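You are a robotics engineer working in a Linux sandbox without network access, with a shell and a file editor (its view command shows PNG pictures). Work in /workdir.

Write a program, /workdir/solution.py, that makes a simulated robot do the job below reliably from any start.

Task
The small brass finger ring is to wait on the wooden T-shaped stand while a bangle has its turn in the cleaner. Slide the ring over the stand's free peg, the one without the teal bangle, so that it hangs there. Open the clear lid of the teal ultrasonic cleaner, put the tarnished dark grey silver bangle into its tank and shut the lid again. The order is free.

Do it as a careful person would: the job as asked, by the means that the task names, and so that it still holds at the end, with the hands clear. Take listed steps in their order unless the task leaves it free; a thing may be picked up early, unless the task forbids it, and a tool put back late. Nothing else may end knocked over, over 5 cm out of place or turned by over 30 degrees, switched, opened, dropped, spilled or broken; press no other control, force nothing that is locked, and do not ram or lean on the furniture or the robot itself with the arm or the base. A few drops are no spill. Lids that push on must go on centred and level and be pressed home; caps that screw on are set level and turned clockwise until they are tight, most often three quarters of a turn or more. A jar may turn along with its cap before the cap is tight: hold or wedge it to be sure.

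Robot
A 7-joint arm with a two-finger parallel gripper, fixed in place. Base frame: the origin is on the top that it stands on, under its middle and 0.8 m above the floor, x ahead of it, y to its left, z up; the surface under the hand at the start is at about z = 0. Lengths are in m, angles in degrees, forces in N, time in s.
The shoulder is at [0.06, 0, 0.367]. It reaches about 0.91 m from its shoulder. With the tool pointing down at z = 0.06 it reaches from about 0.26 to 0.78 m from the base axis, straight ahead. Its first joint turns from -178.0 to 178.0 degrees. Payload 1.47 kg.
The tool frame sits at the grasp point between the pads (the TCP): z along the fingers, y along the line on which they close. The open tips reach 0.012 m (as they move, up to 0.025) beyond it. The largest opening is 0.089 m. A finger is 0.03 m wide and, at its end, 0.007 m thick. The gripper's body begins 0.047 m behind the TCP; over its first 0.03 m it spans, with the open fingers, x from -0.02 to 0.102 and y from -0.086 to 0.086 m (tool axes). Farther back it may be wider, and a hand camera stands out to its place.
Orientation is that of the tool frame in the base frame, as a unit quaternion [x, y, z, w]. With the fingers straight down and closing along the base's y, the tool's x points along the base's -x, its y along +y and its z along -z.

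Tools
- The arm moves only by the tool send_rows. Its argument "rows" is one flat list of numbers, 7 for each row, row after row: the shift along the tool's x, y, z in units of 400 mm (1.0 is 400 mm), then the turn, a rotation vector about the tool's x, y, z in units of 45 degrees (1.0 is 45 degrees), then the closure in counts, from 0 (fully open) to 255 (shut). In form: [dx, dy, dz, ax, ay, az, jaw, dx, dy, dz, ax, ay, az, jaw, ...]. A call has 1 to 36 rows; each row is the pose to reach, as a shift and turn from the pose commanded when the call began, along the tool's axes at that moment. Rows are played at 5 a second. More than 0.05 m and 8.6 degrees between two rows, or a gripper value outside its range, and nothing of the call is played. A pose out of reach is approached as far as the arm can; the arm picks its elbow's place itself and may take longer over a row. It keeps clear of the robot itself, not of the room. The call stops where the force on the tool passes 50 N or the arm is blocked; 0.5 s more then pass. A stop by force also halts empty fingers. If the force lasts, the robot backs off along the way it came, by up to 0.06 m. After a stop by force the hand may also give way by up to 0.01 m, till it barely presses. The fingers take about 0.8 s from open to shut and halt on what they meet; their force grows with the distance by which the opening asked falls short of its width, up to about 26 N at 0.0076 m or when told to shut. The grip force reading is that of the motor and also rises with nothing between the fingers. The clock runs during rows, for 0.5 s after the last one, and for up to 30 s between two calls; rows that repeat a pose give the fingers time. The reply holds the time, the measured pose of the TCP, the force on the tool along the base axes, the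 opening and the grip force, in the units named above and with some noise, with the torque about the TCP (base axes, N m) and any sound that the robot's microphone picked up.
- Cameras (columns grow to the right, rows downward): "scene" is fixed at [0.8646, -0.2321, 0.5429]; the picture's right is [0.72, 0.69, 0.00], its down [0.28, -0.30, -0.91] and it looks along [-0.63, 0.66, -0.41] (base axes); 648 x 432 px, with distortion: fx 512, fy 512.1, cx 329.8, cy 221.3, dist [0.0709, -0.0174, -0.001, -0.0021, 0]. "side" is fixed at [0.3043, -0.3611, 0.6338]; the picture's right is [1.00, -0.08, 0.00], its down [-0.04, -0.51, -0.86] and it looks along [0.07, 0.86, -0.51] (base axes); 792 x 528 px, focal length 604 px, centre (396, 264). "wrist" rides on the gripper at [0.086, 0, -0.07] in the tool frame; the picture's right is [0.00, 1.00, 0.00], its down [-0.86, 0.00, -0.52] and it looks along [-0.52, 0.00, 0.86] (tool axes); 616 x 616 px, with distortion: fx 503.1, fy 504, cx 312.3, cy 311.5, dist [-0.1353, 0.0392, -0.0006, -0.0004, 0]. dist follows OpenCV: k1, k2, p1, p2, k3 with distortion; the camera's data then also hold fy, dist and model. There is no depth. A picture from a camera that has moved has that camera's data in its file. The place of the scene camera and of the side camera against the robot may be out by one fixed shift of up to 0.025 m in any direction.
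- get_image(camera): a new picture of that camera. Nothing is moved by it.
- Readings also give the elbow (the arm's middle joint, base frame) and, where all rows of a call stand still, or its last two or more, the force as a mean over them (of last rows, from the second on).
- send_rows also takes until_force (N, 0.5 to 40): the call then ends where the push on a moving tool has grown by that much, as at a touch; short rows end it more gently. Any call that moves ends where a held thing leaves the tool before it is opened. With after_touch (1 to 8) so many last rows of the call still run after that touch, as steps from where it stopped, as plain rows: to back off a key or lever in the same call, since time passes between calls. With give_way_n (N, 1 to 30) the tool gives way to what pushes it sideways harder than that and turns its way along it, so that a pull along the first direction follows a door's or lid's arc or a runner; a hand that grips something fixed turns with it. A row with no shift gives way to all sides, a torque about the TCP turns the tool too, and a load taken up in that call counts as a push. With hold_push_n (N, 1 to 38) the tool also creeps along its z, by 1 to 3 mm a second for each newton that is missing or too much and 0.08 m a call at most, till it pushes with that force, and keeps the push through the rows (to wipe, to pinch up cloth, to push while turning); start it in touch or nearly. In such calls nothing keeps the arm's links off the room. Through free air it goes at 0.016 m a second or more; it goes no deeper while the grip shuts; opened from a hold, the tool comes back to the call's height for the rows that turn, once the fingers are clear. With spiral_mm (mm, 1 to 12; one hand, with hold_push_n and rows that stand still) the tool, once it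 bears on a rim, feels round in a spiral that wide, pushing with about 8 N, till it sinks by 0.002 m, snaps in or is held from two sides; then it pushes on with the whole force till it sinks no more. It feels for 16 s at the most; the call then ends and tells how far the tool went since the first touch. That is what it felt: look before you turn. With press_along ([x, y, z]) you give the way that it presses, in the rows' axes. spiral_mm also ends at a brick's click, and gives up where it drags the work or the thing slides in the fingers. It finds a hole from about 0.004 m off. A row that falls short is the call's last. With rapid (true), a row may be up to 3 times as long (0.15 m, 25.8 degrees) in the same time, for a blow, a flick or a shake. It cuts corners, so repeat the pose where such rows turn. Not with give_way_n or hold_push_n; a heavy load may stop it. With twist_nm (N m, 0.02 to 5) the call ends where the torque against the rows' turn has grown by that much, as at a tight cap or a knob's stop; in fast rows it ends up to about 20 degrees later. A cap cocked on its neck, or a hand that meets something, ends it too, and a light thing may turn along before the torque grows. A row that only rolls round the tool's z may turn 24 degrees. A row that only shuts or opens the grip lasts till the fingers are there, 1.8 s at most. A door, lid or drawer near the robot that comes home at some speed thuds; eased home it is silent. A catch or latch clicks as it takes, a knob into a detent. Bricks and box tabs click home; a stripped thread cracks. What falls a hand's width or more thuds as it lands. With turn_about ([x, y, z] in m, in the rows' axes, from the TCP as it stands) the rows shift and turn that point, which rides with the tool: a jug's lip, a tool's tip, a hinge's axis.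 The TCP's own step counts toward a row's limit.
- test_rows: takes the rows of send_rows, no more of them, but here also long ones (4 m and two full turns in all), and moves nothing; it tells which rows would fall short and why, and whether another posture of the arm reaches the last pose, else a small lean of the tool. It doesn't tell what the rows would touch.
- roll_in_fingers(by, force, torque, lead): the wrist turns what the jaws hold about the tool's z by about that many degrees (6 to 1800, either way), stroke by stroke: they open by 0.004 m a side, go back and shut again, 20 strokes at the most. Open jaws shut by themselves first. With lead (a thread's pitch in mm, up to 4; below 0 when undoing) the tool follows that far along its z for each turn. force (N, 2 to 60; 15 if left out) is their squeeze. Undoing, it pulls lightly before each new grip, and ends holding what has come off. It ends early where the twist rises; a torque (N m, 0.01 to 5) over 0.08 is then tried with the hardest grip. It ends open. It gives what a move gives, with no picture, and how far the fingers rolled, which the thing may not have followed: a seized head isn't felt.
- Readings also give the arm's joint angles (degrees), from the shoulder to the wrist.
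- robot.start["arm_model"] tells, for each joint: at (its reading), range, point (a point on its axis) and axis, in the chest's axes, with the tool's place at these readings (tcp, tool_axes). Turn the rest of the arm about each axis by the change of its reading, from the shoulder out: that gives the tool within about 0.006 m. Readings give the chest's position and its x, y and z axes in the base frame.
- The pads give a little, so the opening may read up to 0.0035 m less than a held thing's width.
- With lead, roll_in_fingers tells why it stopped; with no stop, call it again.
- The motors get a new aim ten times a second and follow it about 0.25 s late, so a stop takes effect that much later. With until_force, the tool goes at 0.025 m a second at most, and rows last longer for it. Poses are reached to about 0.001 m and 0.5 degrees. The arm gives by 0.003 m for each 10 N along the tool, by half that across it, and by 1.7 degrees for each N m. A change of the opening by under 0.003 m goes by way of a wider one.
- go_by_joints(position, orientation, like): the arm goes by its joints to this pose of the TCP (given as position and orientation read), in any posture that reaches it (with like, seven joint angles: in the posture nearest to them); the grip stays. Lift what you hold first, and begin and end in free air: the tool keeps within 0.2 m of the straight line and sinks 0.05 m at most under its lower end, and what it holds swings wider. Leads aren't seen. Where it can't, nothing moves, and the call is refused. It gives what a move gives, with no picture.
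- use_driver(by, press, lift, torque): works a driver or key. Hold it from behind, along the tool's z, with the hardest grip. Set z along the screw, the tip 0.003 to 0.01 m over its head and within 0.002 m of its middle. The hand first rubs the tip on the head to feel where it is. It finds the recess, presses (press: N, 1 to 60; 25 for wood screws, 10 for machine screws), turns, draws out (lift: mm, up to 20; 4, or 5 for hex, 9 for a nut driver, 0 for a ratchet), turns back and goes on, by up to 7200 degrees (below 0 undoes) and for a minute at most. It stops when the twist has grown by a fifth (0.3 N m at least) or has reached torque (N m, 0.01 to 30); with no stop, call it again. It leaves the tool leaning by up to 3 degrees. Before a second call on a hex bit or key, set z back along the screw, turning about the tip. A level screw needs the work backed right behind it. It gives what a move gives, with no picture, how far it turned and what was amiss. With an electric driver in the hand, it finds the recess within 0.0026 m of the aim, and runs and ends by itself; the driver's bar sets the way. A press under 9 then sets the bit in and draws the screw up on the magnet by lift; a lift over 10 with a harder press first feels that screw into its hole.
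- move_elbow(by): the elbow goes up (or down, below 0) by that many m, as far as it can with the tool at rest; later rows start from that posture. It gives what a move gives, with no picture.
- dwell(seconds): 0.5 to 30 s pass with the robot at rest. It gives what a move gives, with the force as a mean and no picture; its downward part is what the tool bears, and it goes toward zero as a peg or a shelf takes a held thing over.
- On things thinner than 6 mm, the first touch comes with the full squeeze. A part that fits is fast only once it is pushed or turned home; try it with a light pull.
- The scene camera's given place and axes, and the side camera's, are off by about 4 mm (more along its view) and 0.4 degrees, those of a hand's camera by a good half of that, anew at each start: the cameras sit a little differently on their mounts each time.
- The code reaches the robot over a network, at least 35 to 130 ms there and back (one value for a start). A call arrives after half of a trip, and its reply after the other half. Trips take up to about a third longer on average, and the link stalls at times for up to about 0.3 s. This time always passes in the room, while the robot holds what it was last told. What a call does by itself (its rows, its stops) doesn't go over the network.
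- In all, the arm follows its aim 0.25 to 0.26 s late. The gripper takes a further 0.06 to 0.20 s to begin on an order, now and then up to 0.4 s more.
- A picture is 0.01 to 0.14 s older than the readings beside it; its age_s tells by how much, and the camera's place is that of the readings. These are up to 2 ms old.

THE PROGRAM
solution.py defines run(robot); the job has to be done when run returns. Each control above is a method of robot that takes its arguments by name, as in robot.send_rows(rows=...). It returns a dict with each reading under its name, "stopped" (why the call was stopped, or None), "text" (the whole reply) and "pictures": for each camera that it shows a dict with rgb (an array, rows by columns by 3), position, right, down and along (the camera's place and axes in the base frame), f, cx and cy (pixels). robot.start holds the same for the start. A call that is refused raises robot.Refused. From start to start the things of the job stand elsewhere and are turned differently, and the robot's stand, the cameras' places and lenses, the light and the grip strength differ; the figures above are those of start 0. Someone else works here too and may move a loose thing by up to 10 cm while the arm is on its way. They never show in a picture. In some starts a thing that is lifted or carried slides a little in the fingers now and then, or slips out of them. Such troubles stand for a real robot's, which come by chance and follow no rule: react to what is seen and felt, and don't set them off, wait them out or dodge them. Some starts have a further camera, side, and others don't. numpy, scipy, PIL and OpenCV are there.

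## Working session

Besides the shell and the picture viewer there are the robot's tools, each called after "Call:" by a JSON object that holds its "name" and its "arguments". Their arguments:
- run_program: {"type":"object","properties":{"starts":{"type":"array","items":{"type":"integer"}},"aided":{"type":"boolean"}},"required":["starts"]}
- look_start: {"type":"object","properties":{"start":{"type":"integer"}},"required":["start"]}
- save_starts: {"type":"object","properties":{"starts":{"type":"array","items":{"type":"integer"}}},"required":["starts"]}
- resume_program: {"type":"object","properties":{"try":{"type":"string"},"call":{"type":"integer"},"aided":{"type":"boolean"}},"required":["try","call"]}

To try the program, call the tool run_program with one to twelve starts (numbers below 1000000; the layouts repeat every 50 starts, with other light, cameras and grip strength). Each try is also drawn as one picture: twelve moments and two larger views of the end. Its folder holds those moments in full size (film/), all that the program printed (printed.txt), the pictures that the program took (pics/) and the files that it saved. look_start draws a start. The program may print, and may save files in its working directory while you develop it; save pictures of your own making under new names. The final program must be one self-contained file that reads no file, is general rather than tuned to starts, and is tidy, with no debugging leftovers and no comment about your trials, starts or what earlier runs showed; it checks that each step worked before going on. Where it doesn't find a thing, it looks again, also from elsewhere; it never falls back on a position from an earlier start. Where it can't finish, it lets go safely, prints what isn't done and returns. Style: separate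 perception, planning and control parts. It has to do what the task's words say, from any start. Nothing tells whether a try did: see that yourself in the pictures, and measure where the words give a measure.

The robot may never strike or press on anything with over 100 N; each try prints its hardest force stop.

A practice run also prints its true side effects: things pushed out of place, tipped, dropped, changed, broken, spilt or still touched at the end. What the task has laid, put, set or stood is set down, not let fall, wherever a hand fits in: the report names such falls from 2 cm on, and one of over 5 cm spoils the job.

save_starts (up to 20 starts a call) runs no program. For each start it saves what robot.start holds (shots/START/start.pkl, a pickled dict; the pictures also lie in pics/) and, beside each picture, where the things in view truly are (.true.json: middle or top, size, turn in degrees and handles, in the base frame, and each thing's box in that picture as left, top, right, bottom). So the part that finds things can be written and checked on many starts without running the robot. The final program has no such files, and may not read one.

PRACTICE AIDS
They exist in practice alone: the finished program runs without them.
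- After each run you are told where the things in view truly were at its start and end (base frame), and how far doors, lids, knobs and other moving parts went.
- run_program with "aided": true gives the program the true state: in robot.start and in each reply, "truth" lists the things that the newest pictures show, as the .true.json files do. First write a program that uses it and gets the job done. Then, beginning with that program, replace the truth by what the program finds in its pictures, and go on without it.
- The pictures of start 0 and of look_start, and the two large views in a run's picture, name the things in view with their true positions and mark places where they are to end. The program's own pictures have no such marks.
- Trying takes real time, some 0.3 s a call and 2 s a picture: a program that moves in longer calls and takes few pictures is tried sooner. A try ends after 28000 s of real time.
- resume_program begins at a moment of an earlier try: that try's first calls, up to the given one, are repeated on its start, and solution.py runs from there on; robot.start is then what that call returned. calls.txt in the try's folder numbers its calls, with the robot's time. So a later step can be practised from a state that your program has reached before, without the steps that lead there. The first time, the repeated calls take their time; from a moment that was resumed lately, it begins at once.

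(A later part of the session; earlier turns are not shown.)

Call:
{"name": "resume_program", "arguments": {"try": "009_start0", "call": 103}}

```text
start 0: the program ran to its end; ended at 212 s after 6 calls; force stops 0; side effects: grimy ring is still touched; picture: runs/010_start0/film.png
truly, at the start (base frame, m): grimy brass ring middle [0.384, 0.232, 0.002], turned 72.0 degrees; right peg of the stand top [0.447, 0.43, 0.215], turned 0.0 degrees; cleaner's lid middle [0.56, 0.358, 0.095], turned to -0.0 degrees (shut 0.0, open 100.0); grimy silver bangle middle [0.461, 0.187, 0.002], turned -96.0 degrees; cleaner's tank top [0.56, 0.36, 0.035], turned 0.0 degrees; enamelled bangle middle [0.343, 0.444, 0.191], turned 0.0 degrees; findings dish middle [0.34, 0.16, 0.014], turned 0.0 degrees; ear wire middle [0.411, 0.125, 0.001], turned 64.0 degrees
truly, at the end (base frame, m): grimy brass ring middle [0.383, 0.231, 0.142], turned 71.0 degrees; right peg of the stand top [0.447, 0.43, 0.215], turned 0.0 degrees; cleaner's lid middle [0.56, 0.358, 0.095], turned to -0.0 degrees (shut 0.0, open 100.0); grimy silver bangle middle [0.56, 0.358, 0.038], turned 159.0 degrees; findings dish middle [0.34, 0.16, 0.014], turned 0.0 degrees; small wooden bead middle [0.306, 0.227, 0.002], turned 155.0 degrees; small wooden bead middle [0.289, 0.253, 0.002], turned 104.0 degrees; ear wire middle [0.285, 0.227, 0.001], turned -140.0 degrees; cleaner's time key middle [0.52, 0.28, 0.035], slid to -0.0 (shut 0.0, open 0.002); ear wire middle [0.411, 0.125, 0.001], turned 64.0 degrees; small glass bead middle [0.286, 0.166, 0.002], turned 168.0 degrees; small glass bead middle [0.316, 0.332, 0.002], turned -21.0 degrees; beaded ball middle [0.254,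 0.26, 0.011], turned 32.0 degrees; wire hoop middle [0.254, 0.228, 0.002], turned -160.0 degrees; wire hoop middle [0.251, 0.228, 0.001], turned -165.0 degrees; small wooden bead middle [0.267, 0.167, 0.002], turned 80.0 degrees
truly, parts that move: cleaner's lid turns from 0 (shut) to 100 (open) degrees: -0 at the start, -0 to 96.2 on the way, -0 at the end; cleaner's time key slides from 0 (shut) to 2 (open) mm: -0 at the start, -0 to -0 on the way, -0 at the end; cleaner's start key slides from 0 (shut) to 2 (open) mm: -0 at the start, -0 to -0 on the way, -0 at the end; UV lamp's start key slides from 0 (shut) to 2 (open) mm: -0 at the start, -0 to -0 on the way, -0 at the end; UV lamp's drawer slides from 0 (shut) to 85 (open) mm: 0 at the start, 0 to 0 on the way, 0 at the end
[ 35.5   3.4   0.2 143.6  -0.4  33.   96.3] True
[   9.   -2.   -0.  148.   85.   69. -142.] [[0.383, 0.232, 0.165], [0.369, 0.215, 0.162], [0.355, 0.208, 0.163], [0.343, 0.21, 0.168], [0.337, 0.219, 0.179], [0.339, 0.232, 0.196], [0.349, 0.245, 0.219], [0.369, 0.255, 0.247], [0.397, 0.258, 0.28]]
every row is in reach
   [refused] go_by_joints it found no way there; nothing moved
it found no way there; nothing moved
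[  8.  32.  -2. 133. -89. -70.  17.] [[0.383, 0.232, 0.165], [0.442, 0.236, 0.168], [0.486, 0.25, 0.177], [0.511, 0.269, 0.187], [0.517, 0.29, 0.199], [0.505, 0.307, 0.21], [0.478, 0.317, 0.223], [0.44, 0.315, 0.239], [0.396, 0.298, 0.26]]
every row is in reach
   [refused] go_by_joints it found no way there; nothing moved
it found no way there; nothing moved
[ 13.  36.  -2. 132. -83. -69.  14.] [[0.383, 0.232, 0.165], [0.439, 0.24, 0.165], [0.481, 0.257, 0.17], [0.505, 0.279, 0.177], [0.51, 0.304, 0.186], [0.499, 0.325, 0.195], [0.473, 0.339, 0.206], [0.437, 0.341, 0.22], [0.396, 0.328, 0.24]]
every row is in reach
   [refused] go_by_joints it found no way there; nothing moved
it found no way there; nothing moved
```

```bash
cd /workdir && wc -l src/* && cat src/0_geometry.py src/1_models.py
```

```text
  102 src/0_geometry.py
  132 src/1_models.py
  300 src/2_perception.py
  289 src/3_planning.py
   78 src/4_control.py
  294 src/5_task.py
 1195 total
"""Put a bangle into an ultrasonic cleaner and hang a ring on a T-shaped stand.

Lengths are in m and poses are 4x4 matrices. The cleaner and the stand each have a frame
with its origin on the table under their middle, x to their right and y to their back.
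"""
import collections
import functools

import cv2
import numpy as np
from scipy.spatial.transform import Rotation


class Trouble(Exception):
    """A step did not work out."""


# ------------------------------------------------------------------------------ geometry

def unit(v):
    v = np.asarray(v, float)
    return v / (np.linalg.norm(v, axis=-1, keepdims=True) + 1e-12)


def rigid(position=(0, 0, 0), rotation=np.eye(3)):
    pose = np.eye(4)
    pose[:3, :3], pose[:3, 3] = rotation, position
    return pose


def shift(x=0.0, y=0.0, z=0.0):
    return rigid((x, y, z))


def turn(axis, degrees):
    return rigid(rotation=Rotation.from_euler(axis, degrees, degrees=True).as_matrix())


def twist(vector):
    """Pose from a shift and a rotation vector."""
    return rigid(vector[:3], cv2.Rodrigues(np.array(vector[3:], float))[0])


def untwist(pose):
    return np.r_[pose[:3, 3], Rotation.from_matrix(pose[:3, :3]).as_rotvec()]


def inverse(pose):
    return rigid(-pose[:3, 3] @ pose[:3, :3], pose[:3, :3].T)


def apply(pose, points):
    return np.asarray(points) @ pose[:3, :3].T + pose[:3, 3]


def separation(a, b):
    """Distance and angle in degrees between two poses."""
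    step = untwist(inverse(a) @ b)
    return np.linalg.norm(step[:3]), np.degrees(np.linalg.norm(step[3:]))


def heading(vector):
    return np.degrees(np.arctan2(vector[1], vector[0]))


def wrap(degrees):
    return (degrees + 180) % 360 - 180


def circle(count):
    angles = (np.arange(count) + 0.5) * 2 * np.pi / count
    return np.c_[np.cos(angles), np.sin(angles), np.zeros(count)]


def lattice(box, step):
    """Points that fill a box (x0, x1, y0, y1, z0, z1), corners included."""
    ticks = [np.linspace(a, b, int(np.ceil((b - a) / step)) + 1) for a, b in np.reshape(box, (3, 2))]
    return np.stack(np.meshgrid(*ticks), -1).reshape(-1, 3)


def corners(box):
    return lattice(box, 100)


def box_distance(points, box):
    """Signed distance of points from a box."""
    low, high = np.reshape(box, (3, 2)).T
    outside = np.maximum(low - points, points - high)
    return np.linalg.norm(np.maximum(outside, 0), axis=-1) + np.minimum(outside.max(-1), 0)


def pinhole(points):
    return points[..., :2] / np.maximum(points[..., 2:], 1e-3)


def in_polygon(points, polygon):
    """Which points lie in a convex polygon with anticlockwise corners."""
    side, offset = np.roll(polygon, -1, 0) - polygon, points[:, None] - polygon
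    return (side[:, 0] * offset[..., 1] > side[:, 1] * offset[..., 0]).all(1)


DOWN = turn('x', 180)


# -------------------------------------------------------------------------------- models

class Solid:
    """Convex parts, given by their corners, that stand out from their ground in a tone."""

    def __init__(self, tone, *parts):
        self.tone, self.parts = tone, parts

    def outline(self, camera):
        """Points of the silhouette seen from a camera pose, and points just outside them."""
        to_camera = inverse(camera)
        hulls = []
        for part in self.parts:
            flat = pinhole(apply(to_camera, part)).astype(np.float32)
            order = cv2.convexHull(flat, returnPoints=False)[:, 0]
            hulls.append((part[order], flat[order]))
        points, beyond = [np.zeros((0, 3))], [np.zeros((0, 3))]
        for hull, flat in hulls:
            marks = np.r_[0, np.cumsum(np.linalg.norm(np.roll(flat, -1, 0) - flat, axis=1))]
            spots = np.arange(0.004, min(marks[-1], 6), 0.008)
            side = np.searchsorted(marks, spots) - 1
            along = (np.roll(hull, -1, 0) - hull)[side]
            edge = hull[side] + along * ((spots - marks[side]) / np.diff(marks)[side])[:, None]
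            outside = edge + 1e-4 * unit(np.cross(along, edge - camera[:3, 3]))
            for _, other in hulls:
                if other is not flat:
                    free = ~in_polygon(pinhole(apply(to_camera, outside)), other)
                    edge, outside = edge[free], outside[free]
            points.append(edge)
            beyond.append(outside)
        return np.vstack(points), np.vstack(beyond)


class Hoop:
    """A ring of round wire about the z axis, with its yellowness and ruddiness."""

    tone = 'tint'

    def __init__(self, name, radius, wire, colour, colour_slack):
        self.name, self.radius, self.wire = name, radius, wire
        self.colour, self.colour_slack = colour, colour_slack
        self.width = 2 * (radius + wire)

    def outline(self, camera):
        spokes = circle(48)
        core = spokes * self.radius
        across = unit(np.cross(np.cross([0, 0, 1], spokes), core - camera[:3, 3]))
        core, across = np.r_[core, core], np.r_[across, -across]
        return core + across * self.wire, core + across * (self.wire + 1e-4)


def rod(start, end, radius):
    """Corners of a rod that lies across the x axis."""
    start, end = np.array(start), np.array(end)
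    rim = radius * circle(12)[:, :2] @ [[1, 0, 0], np.cross(unit(end - start), [1, 0, 0])]
    return np.r_[start + rim, end + rim]


def tank_edge(margin):
    """The edge of the tank's opening, widened by a margin."""
    spokes = circle(64)
    return np.sign(spokes) * abs(spokes) ** 0.417 * [0.074 + margin, 0.051 + margin, 0] + [0, 0, 0.092]


RING = Hoop('ring', 0.010, 0.002, (0.12, 0.07), (0.085, 0.08))
BANGLE = Hoop('bangle', 0.032, 0.002, (0.02, 0.012), (0.04, 0.02))

TANK_FLOOR = 0.035
HINGE = shift(0, 0.064, 0.095)
LID_OPEN = 98
TAB = Solid('light', corners([-0.018, 0.018, -0.076, -0.059, 0.0935, 0.097]))
CLEANER = [Solid('red', tank_edge(0)), Solid('dark', corners([-0.018, 0.018, -0.089, -0.071, 0.0345, 0.0345]))]
CLEANER_BOXES = [[-0.088, 0.088, -0.063, 0.07, 0, 0.098], [-0.054, 0.054, -0.099, -0.06, 0, 0.038]]
LID_BOXES = [[-0.088, 0.088, -0.062, 0.064, 0.092, 0.098], [-0.018, 0.018, -0.076, -0.059, 0.093, 0.098]]
BEHIND_BOX = [-2, 2, 0.2, 2, 0, 2]
CLEANER_PATTERN = [('teal', 0.092, [(tank_edge(0.005), 1), (tank_edge(-0.008), -0.5), (tank_edge(-0.02), -0.5)])]

PEG_X = 0.052
PEG = np.array([[0, 0.014, 0.212], [0, -0.0292, 0.212], [0, -0.0375, 0.218]])  # root, bend, tip
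STAND_BOXES = [[-0.0745, 0.0745, -0.042, 0.042, 0, 0.015], [-0.0095, 0.0095, 0.016, 0.031, 0.015, 0.2],
               [-0.0745, 0.0745, 0.014, 0.033, 0.2, 0.2235]]
PEGS_BOX = [-0.088, 0.088, -0.04, 0.014, 0.15, 0.226]
STAND = [Solid('warm', *map(corners, STAND_BOXES),
               *[rod(PEG[k] + [x, 0, 0], PEG[k + 1] + [x, 0, 0], 0.003) for x in (-PEG_X, PEG_X) for k in (0, 1)])]
STAND_PATTERN = [('wood', 0.015, [(lattice([-0.07, 0.07, -0.038, 0.038, 0, 0], 0.008), 0.5),
                                  (lattice([-0.08, 0.08, -0.05, -0.05, 0, 0], 0.004), -0.25),
                                  (lattice([-0.083, -0.083, -0.04, 0.04, 0, 0], 0.004), -0.125),
                                  (lattice([0.083, 0.083, -0.04, 0.04, 0, 0], 0.004), -0.125)]),
                 ('wood', 0.2235, [(lattice([-0.07, 0.07, 0.018, 0.029, 0, 0], 0.004), 0.5),
                                   (lattice([-0.08, 0.08, 0.044, 0.044, 0, 0], 0.004), -0.25)])]

WIDE_OPEN = 0.0889


def fingertip(gap):
    """How far the fingertips reach beyond the TCP at an opening."""
    return np.sqrt(0.055 ** 2 - ((gap - 0.018) / 2) ** 2) - 0.0299


def fingers(gap):
    """Pads, plates and ribs of both fingers in the tool frame."""
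    parts = []
    for half, inner, outer, end, rounding in ((0.0148, 0.0002, 0.003, 0.00095, 0.003),
                                              (0.01615, 0.002, 0.0071, 0.00025, 0.0035),
                                              (0.008, 0.004, 0.0134, 0.0126, 0.001)):
        arc = circle(16)[:4, :2] * rounding + [half - rounding, -end - rounding]
        profile = np.r_[arc, [[half, -0.039]]]
        plate = np.array([(side * x, y + gap / 2, z + fingertip(gap))
                          for x, z in profile for side in (-1, 1) for y in (inner, outer)])
        parts += [plate, plate * [1, -1, 1]]
    return Solid('dark', *parts)


def hand_boxes(gap):
    """Boxes in the tool frame round the fingers, their linkage, the body, the camera and the wrist."""
    y, z = gap / 2, fingertip(gap)
    half = [[-0.0162, 0.0162, y, y + 0.0071, z - 0.039, z],
            [-0.009, 0.009, y, y + 0.0134, z - 0.045, z - 0.0126],
            [-0.019, 0.019, y, y + 0.02, z - 0.052, z - 0.038],
            [-0.019, 0.019, y, y + 0.035, z - 0.066, z - 0.05],
            [-0.02, 0.02, 0, max(y + 0.042, 0.052), -0.09, z - 0.064]]
    mirrored = [[x0, x1, -y1, -y0, z0, z1] for x0, x1, y0, y1, z0, z1 in half]
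    return half + mirrored + [[-0.05, 0.04, -0.052, 0.052, -0.15, -0.08], [0.04, 0.102, -0.018, 0.018, -0.14, -0.05],
                              [-0.045, 0.045, -0.045, 0.045, -0.29, -0.15]]


@functools.lru_cache(maxsize=32)
def hand_points(gap):
    boxes = hand_boxes(gap)
    return np.vstack([lattice(box, 0.005 if box[5] > -0.02 else 0.015) for box in boxes])
```

```bash
cd /workdir && cat src/2_perception.py
```

```text
# ---------------------------------------------------------------------------- perception

def camera_pose(picture):
    axes = np.c_[picture['right'], picture['down'], picture['along']]
    return rigid(picture['position'], Rotation.from_matrix(axes).as_matrix())


def sample(image, pixels):
    pixels = pixels.astype(np.float32)
    return cv2.remap(image, pixels[..., 0], pixels[..., 1], cv2.INTER_LINEAR, borderMode=cv2.BORDER_REPLICATE)


def disc(size):
    return cv2.getStructuringElement(cv2.MORPH_ELLIPSE, (size, size))


def ramp(values, low, high):
    return np.clip((values - low) / (high - low), 0, 1)


class View:
    """A white-balanced picture of the hand camera, with the poses of camera and tool."""

    def __init__(self, picture, tool, mount, gap):
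        self.tool, self.pose, self.gap = tool, tool @ mount, gap
        self.focal = np.array([picture['f'], picture.get('fy', picture['f'])])
        self.centre = np.array([picture['cx'], picture['cy']])
        self.distortion = picture.get('dist', np.zeros(5))
        self.rgb = picture['rgb']
        pale = self.rgb[::4, ::4].reshape(-1, 3) + 1.0
        pale = pale[pale.max(1) <= max(250, np.percentile(pale.max(1), 50))]
        pale = pale[pale.min(1) >= np.percentile(pale.min(1), 65)]
        self.white = np.median(pale, 0).astype(np.float32)
        self.clear = self._beside_hand()
        self.tones = {}

    def _beside_hand(self):
        mask = np.zeros(self.rgb.shape[:2], np.uint8)
        mask[4:-4, 4:-4] = 1
        for box in hand_boxes(self.gap)[:8]:
            pixels = self.project(apply(self.tool, lattice(box, 0.02)))
            cv2.fillConvexPoly(mask, cv2.convexHull(np.clip(pixels, -3000, 3000).astype(np.int32)), 0)
        return cv2.erode(mask, disc(7))

    def project(self, points):
        x, y = np.moveaxis(pinhole(apply(inverse(self.pose), points)), -1, 0)
        k1, k2, p1, p2, k3 = self.distortion
        square = np.minimum(x * x + y * y, 1.5)
        gain = 1 + square * (k1 + square * (k2 + square * k3))
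        return np.stack([x * gain + 2 * p1 * x * y + p2 * (square + 2 * x * x),
                         y * gain + 2 * p2 * x * y + p1 * (square + 2 * y * y)], -1) * self.focal + self.centre

    def shows(self, pixels):
        """Which pixels lie in the picture and beside the hand."""
        columns, rows = np.moveaxis(np.clip(pixels, 0, np.array(self.clear.shape[::-1]) - 1).astype(int), -1, 0)
        return self.clear[rows, columns] > 0

    def tone(self, name):
        """The picture in one tone, on a scale where the table's brightness is about 1."""
        if name not in self.tones:
            self.tones[name] = self._in_tone(name)
        return self.tones[name]

    def _in_tone(self, name):
        red, green, blue = cv2.split(cv2.GaussianBlur(self.rgb / self.white, (0, 0), 0.8))
        light = (red + green + blue) / 3
        total = 3 * light + 0.15
        return {
            'light': lambda: light,
            'dark': lambda: -light,
            'any': lambda: np.log(np.dstack([red, green, blue]) + 0.05),
            'tint': lambda: (red - blue) / total,
            'warm': lambda: red - blue,
            'red': lambda: red - (green + blue) / 2,
            'yellowness': lambda: (green - blue) / total,
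            'ruddiness': lambda: (red - green) / total,
            'colour': lambda: (np.max([red, green, blue], 0) - np.min([red, green, blue], 0)) / total,
            'teal': lambda: ramp((np.minimum(green, blue) - red) / total, 0.015, 0.045),
            'wood': lambda: ramp((red - blue) / total, 0.06, 0.13) * ramp(red, 0.4, 0.6),
        }[name]()

    def read(self, tone, points):
        """The tone at a 2D array of points in space, and which of them are in sight."""
        pixels = self.project(points)
        return sample(self.tone(tone), pixels), self.shows(pixels)


def find_edges(view, shape, pose, reach, contrast, tone):
    """Pairs a shape's outline with the nearby edges in a picture.

    Gives the outline's points, their edges' pixels and normals, and the outline's number of
    points in sight.
    """
    points, beyond = shape.outline(inverse(pose) @ view.pose)
    pixels = view.project(apply(pose, points))
    normals = unit(view.project(apply(pose, beyond)) - pixels)
    seen = view.shows(pixels)
    points, pixels, normals = points[seen], pixels[seen], normals[seen]
    if not seen.any():
        return points, pixels, normals, 0
    steps = np.arange(-reach - 1, reach + 1.1, 0.5)
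    profile = sample(view.tone(tone or shape.tone), pixels[:, None] + normals[:, None] * steps[:, None])
    fall = profile[:, :-2] - profile[:, 2:]
    if tone == 'any':
        fall = abs(fall).mean(-1)
    peak, height = fall.argmax(1), fall.max(1)
    weight = np.maximum(fall - 0.5 * height[:, None], 0) * (abs(np.arange(fall.shape[1]) - peak[:, None]) <= 4)
    offset = weight @ steps[1:-1] / (weight.sum(1) + 1e-9)
    found = (height > contrast) & (peak > 0) & (peak < fall.shape[1] - 1)
    return points[found], (pixels + normals * offset[:, None])[found], normals[found], len(points)


Fit = collections.namedtuple('Fit', 'pose support count')


def fit_pose(views, shapes, guess, slack, reaches=(10, 6, 4, 3), contrast=0.015, tone=None):
    """Moves shapes from a guessed pose onto their edges in the views.

    slack holds the likely errors of the guess along and about its axes, in mm and degrees.
    The fit's support is the share of the count of outline points in sight that lie on edges.
    """
    scale = np.r_[np.array(slack[:3]) / 1000, np.radians(slack[3:])]
    state = np.zeros(6)
    for reach in reaches:
        pairs = [(view, *find_edges(view, shape, guess @ twist(state * scale), reach, contrast, tone))
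                 for view in views for shape in shapes]

        def misses(trial):
            pose = guess @ twist(trial * scale)
            return np.concatenate([((view.project(apply(pose, points)) - pixels) * normals).sum(1)
                                   for view, points, pixels, normals, _ in pairs])

        slope = (np.array([misses(state + 0.01 * axis) for axis in np.eye(6)]) - misses(state)).T / 0.01
        for _ in range(6):
            miss = misses(state)
            weighted = slope.T * 0.2 / (1 + (miss / max(0.8, reach / 4)) ** 2)
            state = state - np.linalg.solve(weighted @ slope + np.eye(6), weighted @ miss + state)
    count = sum(pair[-1] for pair in pairs)
    return Fit(guess @ twist(state * scale), np.sum(abs(misses(state)) < 1.5) / max(count, 1), count)


def calibrate_mount(views, mount):
    """Corrects the camera's place on the hand by where the open fingers show."""
    for view in views:
        view.clear = np.zeros_like(view.clear)
        view.clear[4:int(0.95 * len(view.clear)), 4:-4] = 1
        view.pose = np.eye(4)
    shape = fingers(views[0].gap)
    seen_from_camera = Solid(shape.tone, *[apply(inverse(mount), part) for part in shape.parts])
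    fit = fit_pose(views, [seen_from_camera], np.eye(4), (3, 3, 3, 0.15, 0.15, 0.15), (30, 15, 6, 3, 3))
    return mount @ inverse(fit.pose), fit.support


def table_grid(centre, half, cell, height):
    ticks = np.arange(-half, half + cell / 2, cell)
    x, y = np.meshgrid(ticks + centre[0], ticks + centre[1])
    return np.stack([x, y, np.full_like(x, height)], -1).astype(np.float32)


def match_pattern(views, pattern, cell=0.004, size=320):
    """The upright pose at which a pattern fits the views best, and its score.

    A pattern has layers, each with a tone, a height and weighted groups of points.
    """
    centre = np.mean([view.pose[:2, 3] for view in views], 0)
    spectra = []
    for tone, height, _ in pattern:
        grid = table_grid(centre, cell * (size - 1) / 2, cell, height)
        values, seen = map(np.array, zip(*[view.read(tone, grid) for view in views]))
        spectra.append(np.fft.rfft2((values * seen).sum(0) / np.maximum(seen.sum(0), 1)))
    best = None, -np.inf
    for yaw in range(0, 360, 5):
        product = 0
        for spectrum, (_, _, groups) in zip(spectra, pattern):
            kernel = np.zeros((size, size), np.float32)
            for points, weight in groups:
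                columns, rows = -np.round(apply(turn('z', yaw), points)[:, :2] / cell).astype(int).T
                np.add.at(kernel, (rows, columns), weight / len(points))
            product = product + spectrum * np.fft.rfft2(kernel)
        score = np.fft.irfft2(product)
        if score.max() > best[1]:
            best = shift(*grid.reshape(-1, 3)[score.argmax(), :2]) @ turn('z', yaw), score.max()
    return best


def refit_cleaner(views, guess):
    return fit_pose(views, CLEANER + [TAB], guess, (5, 5, 0.3, 0.01, 0.01, 4))


def find_cleaner(views):
    guess, score = match_pattern(views, CLEANER_PATTERN)
    fits = [refit_cleaner(views, guess @ turn('z', yaw)) for yaw in (0, 180)]
    fit = max(fits, key=lambda fit: fit.support)
    print('cleaner', round(score, 2), [float(round(f.support, 2)) for f in fits], fit.count)  # DEV
    return fit.pose if score > 0.5 and fit.support > 0.55 else None


def refit_stand(views, guess):
    return fit_pose(views, STAND, guess, (6, 6, 2, 1, 1, 4), (14, 10, 6, 4, 3))


def find_stand(views):
    guess, score = match_pattern(views, STAND_PATTERN)
    fit = refit_stand(views, guess)
    print('stand', round(score, 2), round(fit.support, 2), fit.count)  # DEV
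    return fit.pose if score > 0.5 and fit.support > 0.55 else None


def hoop_peaks(view, hoop, centre, half, height, cell=0.001):
    """Places at a height where a thin circle of the hoop's size shows, with their strengths."""
    grid = table_grid(centre, half, cell, height)
    light, seen = view.read('light', grid)
    light = np.log(light + 0.05)
    thin = cv2.morphologyEx(light, cv2.MORPH_CLOSE, disc(9)) - cv2.morphologyEx(light, cv2.MORPH_OPEN, disc(9))
    thin = cv2.GaussianBlur(thin * seen, (0, 0), 1.0)

    def at(offset):
        return np.roll(thin, -np.round(offset[1::-1] / cell).astype(int), (0, 1))

    ridges = [at(spoke * hoop.radius) - np.maximum(at(spoke * (hoop.radius - 0.007)), at(spoke * (hoop.radius + 0.007)))
              for spoke in circle(16)]
    strength = np.sort(ridges, 0)[3:8].mean(0)
    peaks = (strength > 0.1) & (strength == cv2.dilate(strength, disc(15)))
    return sorted(zip(strength[peaks], grid[peaks]), key=lambda peak: -peak[0])[:6]


def hoop_colour(view, hoop, pose):
    """The hoop's mean yellowness and ruddiness."""
    core = apply(pose, circle(96) * hoop.radius)[None]
    (yellow, seen), (ruddy, _) = view.read('yellowness', core), view.read('ruddiness', core)
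    return np.array([yellow[seen].mean(), ruddy[seen].mean()]) if seen.any() else np.ones(2)


def find_hoops(view, hoop, centre, half, height=0.0):
    """Poses of what looks like the hoop lying flat at a height, the best colour match first."""
    found = []
    for strength, point in hoop_peaks(view, hoop, centre, half, height + hoop.wire):
        reach = round(0.003 * view.focal[0] / np.linalg.norm(view.pose[:3, 3] - point))
        fit = fit_pose([view], [hoop], shift(*point), (3, 3, 0.1, 0.1, 0.1, 0.01), (reach, reach // 2 + 1, 3), 0.004)
        colour = hoop_colour(view, hoop, fit.pose)
        mismatch = np.linalg.norm((colour - hoop.colour) / hoop.colour_slack)
        if mismatch < 1.1 or hoop is BANGLE or strength > 0.25: print('   ', hoop.name, np.round(fit.pose[:3, 3], 4), 'strength %.2f support %.2f' % (strength, fit.support), fit.count, colour.round(3), 'mismatch %.2f' % mismatch)  # DEV
        if fit.support > 0.45 and mismatch < 1:
            found.append((mismatch, fit.pose))
    return [pose for _, pose in sorted(found, key=lambda entry: entry[0])]


def held_pose(view, hoop, expected):
    """The pose of a held hoop in the tool frame, or None."""
    fits = [fit_pose([view], [hoop], view.tool @ expected @ shift(x), (4, 0.5, 1, 1, 8, 0.01), (6, 4, 3), 0.04, 'any')
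            for x in np.arange(-0.012, 0.0121, 0.002)]
    fit = max(fits, key=lambda fit: fit.support)
    print('    held', hoop.name, fmt(inverse(view.tool) @ fit.pose), 'support %.2f' % fit.support, fit.count, 'gap', view.gap)  # DEV
    return inverse(view.tool) @ fit.pose if fit.support > 0.5 else None


def lid_is_shut(view, cleaner):
    """Whether the lid's white tab shows where it lies when the lid is shut."""
    fit = fit_pose([view], [TAB], cleaner, (1, 1, 1, 0.01, 0.01, 0.1), (5, 3), contrast=0.06)
    print('    tab', fmt(inverse(cleaner) @ fit.pose), 'support %.2f' % fit.support, fit.count)  # DEV
    return fit.support > 0.6 and separation(fit.pose, cleaner)[0] < 0.0025


def free_peg(views, stand):
    """The x, in the stand's frame, of the peg without the teal bangle."""
    def teal_hoop(view, x):
        centres = lattice([x - 0.004, x + 0.004, -0.028, 0.012, 0.183, 0.191], 0.002)[:, None]
        spokes = circle(32)[:, [0, 2, 1]]
        on, off = [np.multiply(*view.read('teal', apply(stand, centres + spokes * radius))) for radius in (0.032, 0.022)]
        return (on - off).mean(1).max()

    left, right = [max(teal_hoop(view, x) for view in views) for x in (-PEG_X, PEG_X)]
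    print('    teal %.2f %.2f' % (left, right))  # DEV
    if abs(left - right) < 0.2:
        raise Trouble('cannot tell which peg is free')
    return -PEG_X if left < right else PEG_X


class FreeSpace:
    """Space is known to be empty where some view shows bare table behind it."""

    def __init__(self, views, hoop, place):
        self.views, self.bare = views, []
        for view in views:
            light = view.tone('light')
            rough = cv2.morphologyEx(np.log(light + 0.1), cv2.MORPH_GRADIENT, disc(5)) > 0.25
            taken = (rough | (view.tone('colour') > 0.045) | (light < 0.2)).astype(np.uint8)
            own = view.project(apply(place, circle(32) * (hoop.width / 2 + 0.004)))
            cv2.fillConvexPoly(taken, own.astype(np.int32), 0)
            self.bare.append(1 - cv2.dilate(taken, disc(9)))

    def doubtful(self, points):
        """Which points are not known to be empty."""
        empty = np.zeros(len(points), bool)
        for view, bare in zip(self.views, self.bare):
            pixels = view.project(points)
            empty |= view.shows(pixels) & (sample(bare, pixels[None])[0] > 0)
        return ~empty
```

```bash
cd /workdir && cat src/3_planning.py src/4_control.py
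```

```text
# ------------------------------------------------------------------------------ planning

class Kinematics:
    """The arm's joint chain. Postures are seven joint angles in degrees."""

    EASY = np.array([0, 20, 0, 110, 0, 50, 0.])
    STIFFNESS = np.array([0, 0.2, 2, 0.2, 0.3, 0.05, 0.05])
    MARGIN = np.array([30, 20, 30, 10, 30, 20, 30])

    def __init__(self, start):
        model = start['arm_model']
        chest = rigid(start['chest position'], np.transpose(start['chest axes']))
        self.known = np.array(model['at'])
        self.low, self.high = np.transpose(model['range'])
        self.points = apply(chest, model['point'])
        self.axes = unit(np.array(model['axis']) @ chest[:3, :3].T)
        self.tool = chest @ rigid(model['tcp'], np.transpose(model['tool_axes']))
        self.shoulder, elbow, wrist = self.points[[0, 3, 5]]
        sideways, self.hand_length = np.split(apply(inverse(self.tool), wrist), [2])
        self.span = sum(map(np.linalg.norm, (elbow - self.shoulder, wrist - elbow, sideways)))

    def chain(self, posture):
        """The joints' points and axes and the tool's pose."""
        moved, points, axes = np.eye(4), [], []
        for point, axis, angle in zip(self.points, self.axes, np.radians(posture - self.known)):
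            points.append(apply(moved, point))
            axes.append(moved[:3, :3] @ axis)
            rotation = cv2.Rodrigues(axis * angle)[0]
            moved = moved @ rigid(point - rotation @ point, rotation)
        return np.array(points), np.array(axes), moved @ self.tool

    def _crowding(self, posture):
        return posture - np.clip(posture, self.low + self.MARGIN, self.high - self.MARGIN)

    def strain(self, posture):
        """How awkward a posture is: far from the easy one or near the joints' limits."""
        return (self.STIFFNESS @ (posture - self.EASY) ** 2 + 20 * np.sum(self._crowding(posture) ** 2)) / 1e4

    def refine(self, pose, posture):
        """The least strained posture near the given one that reaches the pose, or None."""
        for _ in range(40):
            points, axes, tool = self.chain(posture)
            error = np.r_[pose[:3, 3] - tool[:3, 3], 0.3 * cv2.Rodrigues(pose[:3, :3] @ tool[:3, :3].T)[0].ravel()]
            jacobian = np.c_[np.cross(axes, tool[:3, 3] - points), 0.3 * axes].T * np.radians(1)
            crowding = self._crowding(posture)
            pull = self.STIFFNESS * (posture - self.EASY) + 20 * crowding
            give = self.STIFFNESS + 20 * (crowding != 0) + 0.5
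            weight = 1e9
            step = np.linalg.solve(weight * jacobian.T @ jacobian + np.diag(give), weight * jacobian.T @ error - pull)
            posture = np.clip(posture + step / max(1, abs(step).max() / 20), self.low + 3, self.high - 3)
            if abs(step).max() < 0.5:
                break
        return posture if np.linalg.norm(error) < 0.003 else None

    def solve(self, pose):
        """The least strained posture that reaches the pose, or None."""
        if np.linalg.norm(pose[:3, 3] + pose[:3, 2] * self.hand_length - self.shoulder) > self.span - 0.006:
            return None
        bearing = heading(pose[:3, 3] - self.shoulder)
        found = []
        for forearm in (0, -70, 70):
            seed = self.EASY + [bearing, 0, 0, 0, forearm, 0, 0]
            roll = inverse(self.chain(seed)[2]) @ pose
            seed[6] = np.clip(heading([roll[0, 0] + roll[1, 1], roll[1, 0] - roll[0, 1]]), -160, 160)
            found.append(self.refine(pose, seed))
        return min((posture for posture in found if posture is not None), key=self.strain, default=None)


class World:
    """What is known of the bench."""

    def __init__(self):
        self.cleaner = self.stand = None
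        self.lid = 0.0
        self.sightings = {RING: [], BANGLE: []}

    def obstacles(self):
        """Pairs of a frame and boxes in it."""
        known = []
        if self.cleaner is not None:
            known.append((self.cleaner, CLEANER_BOXES + [BEHIND_BOX]))
            known.append((self.cleaner @ lid_turn(self.lid), LID_BOXES))
        if self.stand is not None:
            known.append((self.stand, STAND_BOXES + [PEGS_BOX]))
        return known


# hold: the hoop's pose in the tool frame; square: whether it is held level, across its middle.
Grasp = collections.namedtuple('Grasp', 'hold yaw lean opening width square')


def tool_at(place, grasp):
    """The tool's pose for a grasp on a hoop that lies at a place."""
    return shift(*place[:3, 3]) @ turn('z', grasp.yaw) @ DOWN @ inverse(grasp.hold)


def grasps_on(hoop):
    """All grasps worth trying: across the hoop or on the bangle's wire, upright or leaning."""
    styles = [(0, hoop.width + (0.0085 if hoop is RING else 0.012), hoop.width)]
    if hoop is BANGLE:
        styles += [(side * hoop.radius, 0.018, 2 * hoop.wire) for side in (-1, 1)]
    for offset, opening, width in styles:
        for lean in (0, 8, -8, 15, -15, 22, -22):
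            corner = shift(-0.0127 * np.sign(lean), 0, fingertip(width) - 0.0035)
            hold = corner @ turn('y', -lean) @ shift(0.002 * np.sign(lean), offset, 0.0035 - hoop.wire)
            for yaw in range(0, 360, 15):
                yield Grasp(hold, yaw, lean, opening, width, offset == 0 and lean == 0)


def lid_turn(angle):
    return HINGE @ turn('x', -angle) @ inverse(HINGE)


class LidSwing:
    """Poses in which the fingers cage the lid's tab, in line with the lid."""

    def __init__(self, cleaner, roll, lean):
        self.hinge, self.roll, self.lean = cleaner @ HINGE, roll, lean

    def at(self, angle, back=0.0):
        """The pose at a lid angle, drawn back from the tab by a distance."""
        lean = np.interp(angle, [20, 90], [0, self.lean])
        radius = np.interp(angle, [8, 24], [0.129, 0.118]) + 0.016 * abs(np.sin(np.radians(lean))) + back
        dip = np.interp(angle, [0, 30], [10, 0])
        return (self.hinge @ turn('x', -angle) @ shift(y=-radius) @ turn('x', -dip) @ turn('z', -lean)
                @ turn('x', -90) @ turn('z', self.roll) @ shift(z=-0.025))

    def arc(self, start, end):
        return [self.at(angle) for angle in np.linspace(start, end, int(abs(end - start) / 2) + 2)]

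    def angle_of(self, tool):
        _, y, z = apply(inverse(self.hinge) @ tool, [0, 0, 0.025])
        return heading([-y, z])


def on_peg(stand, peg, y, z):
    """The ring's pose for threading, tipped to suit both the peg's shaft and its raised end."""
    return stand @ shift(peg, y, z) @ turn('x', -110) @ turn('z', -90)


class Planner:
    """Chooses viewpoints, grasps and routes that the arm reaches and that keep clear."""

    CLUTTER_BOX = [-2, 2, -2, 2, -1, 0.1]
    TRAVEL_HEIGHT = 0.14

    def __init__(self, kinematics, world, mount):
        self.kinematics, self.world, self.mount = kinematics, world, mount

    def room(self, points):
        """The least distance from points to the known obstacles and the arm's own column."""
        column = (shift(*self.kinematics.shoulder[:2]), [[-0.07, 0.07, -0.07, 0.07, 0, 0.43]])
        least = np.inf
        for frame, boxes in self.world.obstacles() + [column]:
            local = apply(inverse(frame), points)
            least = min(least, *[box_distance(local, box).min() for box in boxes])
        return least

    def travel_room(self, posture, gap):
        """The room round hand and forearm, with everything low on the bench counted as taken."""
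        joints, _, tool = self.kinematics.chain(posture)
        hand, forearm = apply(tool, hand_points(gap)), np.linspace(joints[3], joints[5], 8)[2:]
        return min(self.room(hand), box_distance(hand, self.CLUTTER_BOX).min(), self.room(forearm) - 0.05)

    def route(self, start, end, gap):
        """The postures to go through, by the joints, from one posture to another."""
        def tucked(posture):
            bearing = heading(self.kinematics.chain(posture)[2][:3, 3] - self.kinematics.shoulder)
            return np.array([bearing, -30, 0, 140, 0, 35, posture[6]])

        def raised(height):
            middle = (start + end) / 2
            posture = self.kinematics.refine(shift(z=height) @ self.kinematics.chain(middle)[2], middle)
            return [] if posture is None else [posture]

        def room_along(path):
            return min(self.travel_room(posture, gap) for a, b in zip(path, path[1:])
                       for posture in np.linspace(a, b, int(abs(b - a).max() / 5) + 2))

        needed = min(0.025, self.travel_room(start, gap) - 0.003, self.travel_room(end, gap) - 0.003)
        for vias in ([], raised(0.05), raised(0.12), [tucked(start)], [tucked(end)], [tucked(start), tucked(end)]):
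            if room_along([start, *vias, end]) >= needed:
                return [*vias, end]
        return None

    def ranked(self, choices, posture, gap):
        """Of (pose, penalty) pairs, the clear and reachable (pose, posture) pairs, best first."""
        rated = []
        for pose, penalty in choices:
            goal = self.kinematics.solve(pose)
            if goal is not None and self.travel_room(goal, gap) > 0.02:
                rated.append((penalty + self.kinematics.strain(goal) + abs(goal - posture).max() / 2000, pose, goal))
        return [entry[1:] for entry in sorted(rated, key=lambda entry: entry[0])]

    def camera_on(self, target, distance, yaw, pitch):
        """The tool's pose from which the camera sees a target, pitched from straight down towards yaw."""
        camera = shift(*target) @ turn('z', yaw) @ turn('y', -pitch) @ DOWN @ turn('z', 90) @ shift(z=-distance)
        return camera @ inverse(self.mount)

    def survey_poses(self, tool):
        """High views all over the arm's reach, those nearest to the tool first."""
        own = heading(tool[:3, 3] - self.kinematics.shoulder)
        for bearing in sorted(range(-75, 76, 30), key=lambda bearing: abs(bearing - np.clip(own, -30, 30) - 1)):
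            target = apply(shift(*self.kinematics.shoulder[:2]) @ turn('z', bearing), [0.5, 0, 0])
            yield self.camera_on(target, 0.53, bearing, 9)

    def viewpoints(self, target, distance, direction):
        """Poses that show a target from about a direction, with penalties for straying from it."""
        bearing = heading(np.subtract(target, self.kinematics.shoulder))
        for yaw in bearing + np.arange(-135, 136, 45):
            for pitch in (-35, -18, 0, 18):
                for extra in (0, 0.08):
                    pose = self.camera_on(target, distance + extra, yaw, pitch)
                    along = (pose @ self.mount)[:3, 2]
                    stray = np.linalg.norm(along + unit(direction))
                    if stray < 0.6:
                        yield pose, stray + 3 * extra

    def hover(self, pose, gap):
        """The pose raised until the hand is above everything low on the bench."""
        return shift(z=self.TRAVEL_HEIGHT - apply(pose, hand_points(gap))[:, 2].min()) @ pose

    def grasp(self, hoop, place, space, failed):
        """The grasp that is least likely to disturb anything, of those that the arm reaches."""
        rated = []
        for grasp in grasps_on(hoop):
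            hand = apply(tool_at(place, grasp), hand_points(grasp.opening))
            cost = space.doubtful(hand[hand[:, 2] < 0.11]).sum() / 40
            cost += 0 if grasp.square else 1.5 + abs(grasp.lean) / 30
            cost += sum(grasp.lean == other.lean and grasp.width == other.width
                        and abs(wrap(2 * (grasp.yaw - other.yaw))) < 50 for other in failed)
            rated.append((cost, grasp, hand))
        best, least = None, np.inf
        for cost, grasp, hand in sorted(rated, key=lambda entry: entry[0]):
            if cost > least:
                break
            room = self.room(hand)
            postures = [] if room < 0.004 else self.descent(tool_at(place, grasp), grasp.opening)
            if postures:
                cost += max(map(self.kinematics.strain, postures)) + 30 * max(0, 0.02 - room)
                if cost < least:
                    best, least = grasp, cost
        if best is None:
            raise Trouble(f'the {hoop.name} lies where the hand cannot take it')
        print('    grasp', best[1:], 'cost %.2f' % least)  # DEV
        return best

    def descent(self, pose, gap):
        """The postures at the top and bottom of a straight descent to a pose, if there is room."""
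        bottom = self.kinematics.solve(pose)
        top = None if bottom is None else self.kinematics.refine(self.hover(pose, gap), bottom)
        return [] if top is None or self.travel_room(top, gap) < 0.012 else [top, bottom]

    def handy_spot(self, hoop, place, grasp, space):
        """A bare place near a given one that the arm reaches with ease, also with a grasp it has."""
        patch = np.vstack([circle(32) * radius for radius in np.arange(0.005, hoop.width / 2 + 0.035, 0.006)])
        rated = []
        for step in lattice([-0.2, 0.2, -0.2, 0.2, 0, 0], 0.02):
            spot = shift(*(place[:2, 3] + step[:2]), hoop.wire)
            radius = np.linalg.norm(spot[:2, 3] - self.kinematics.shoulder[:2])
            cost = 20 * space.doubtful(apply(spot, patch)).mean() + np.linalg.norm(step) + 10 * max(0, abs(radius - 0.48) - 0.15)
            rated.append((cost + 30 * max(0, 0.08 - self.room(spot[None, :3, 3])), spot))
        for _, spot in sorted(rated, key=lambda entry: entry[0])[:30]:
            if self.descent(tool_at(spot, grasp), grasp.opening):
                return spot
        return place

    def lid_swing(self):
        """The way of holding the tab that is easiest on the arm over the lid's whole travel."""
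        rated = []
        for roll in (0, 180):
            for lean in (0, 15, -15, 25, -25):
                swing = LidSwing(self.world.cleaner, roll, lean)
                poses = [swing.at(angle) for angle in np.linspace(0, LID_OPEN, 8)] + [swing.at(LID_OPEN, 0.06)]
                postures = [self.kinematics.solve(poses[0])]
                while postures[-1] is not None and len(postures) < len(poses):
                    postures.append(self.kinematics.refine(poses[len(postures)], postures[-1]))
                if postures[-1] is not None and self.kinematics.solve(poses[-1]) is not None:
                    hand = np.vstack([apply(inverse(self.world.stand) @ pose, hand_points(0.025)) for pose in poses])
                    room = min(box_distance(hand, box).min() for box in STAND_BOXES + [PEGS_BOX])
                    strain = np.mean([self.kinematics.strain(posture) for posture in postures])
                    if room > 0.01:
                        rated.append((strain + abs(lean) / 1000 + 10 * max(0, 0.04 - room), swing))
        if not rated:
            raise Trouble('the arm cannot follow the lid')
        print('    swings', [(s.roll, s.lean, float(round(c, 3))) for c, s in rated])  # DEV
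        return min(rated, key=lambda entry: entry[0])[1]


# ------------------------------------------------------------------------------- control

class Arm:
    """Moves the tool and the fingers and keeps the latest readings."""

    ROW_UNITS = np.r_[[0.4] * 3, [np.radians(45)] * 3]

    def __init__(self, robot):
        self.robot = robot
        self.opening = WIDE_OPEN
        self._read(robot.start)
        self.aim = self.pose

    def _read(self, reply):
        self.pose = rigid(reply['position'], Rotation.from_quat(reply['orientation']).as_matrix())
        self.posture = np.array(reply['joint angles'])
        self.gap = reply['finger_gap']
        return reply['stopped']

    def _path(self, poses, step):
        path = [self.aim]
        for pose in poses:
            last = path[-1]
            distance, angle = separation(last, pose)
            count = int(max(distance / step, angle / 6)) + 1
            path += [last @ twist(untwist(inverse(last) @ pose) * k / count) for k in range(1, count + 1)]
        return path[1:]

    def _play(self, path, **options):
        closure = 255 * (1 - self.opening / WIDE_OPEN)
        for first in range(0, len(path), 36):
            part = path[first:first + 36]
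            rows = [np.r_[untwist(inverse(self.aim) @ pose) / self.ROW_UNITS, closure] for pose in part]
            stopped = self._read(self.robot.send_rows(rows=np.ravel(rows).tolist(), **options))
            self.aim = self.pose if stopped else part[-1]
            if stopped:
                return stopped
        return None

    def move(self, *poses, step=0.02, **options):
        """Goes through poses in straight lines, by a step in each row."""
        path = self._path(poses, step)
        stopped = self._play(path + path[-1:] * 2, **options)
        distance, angle = separation(self.pose, poses[-1])
        if stopped or distance > 0.01 or angle > 4:
            raise Trouble(stopped or 'the arm fell short of its aim')

    def trim(self, pose, tolerance=0.0007):
        """Corrects for the arm's sag until the tool stands at a pose."""
        for _ in range(4):
            print('      trim', (1000 * (self.pose - pose)[:3, 3]).round(1), round(separation(self.pose, pose)[1], 2))  # DEV
            if separation(self.pose, pose)[0] < tolerance:
                break
            self.aim = self.pose
            self.move(pose, step=0.002)

    def feel(self, pose, force, step=0.004):
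        """Goes towards a pose until the tool touches something; tells whether it did."""
        return bool(self._play(self._path([pose], step), until_force=force))

    def grip(self, opening):
        self.opening = opening
        self._play([self.aim] * 3)

    def swing(self, pose, posture):
        """Goes to a pose by the joints."""
        stopped = self._read(self.robot.go_by_joints(
            position=pose[:3, 3].tolist(), orientation=Rotation.from_matrix(pose[:3, :3]).as_quat().tolist(),
            like=posture.tolist()))
        self.aim = self.pose if stopped else pose
        if stopped:
            raise Trouble(stopped)

    def picture(self):
        self._read(self.robot.dwell(seconds=0.5))
        return self.robot.get_image(camera='wrist')['pictures']['wrist']
```

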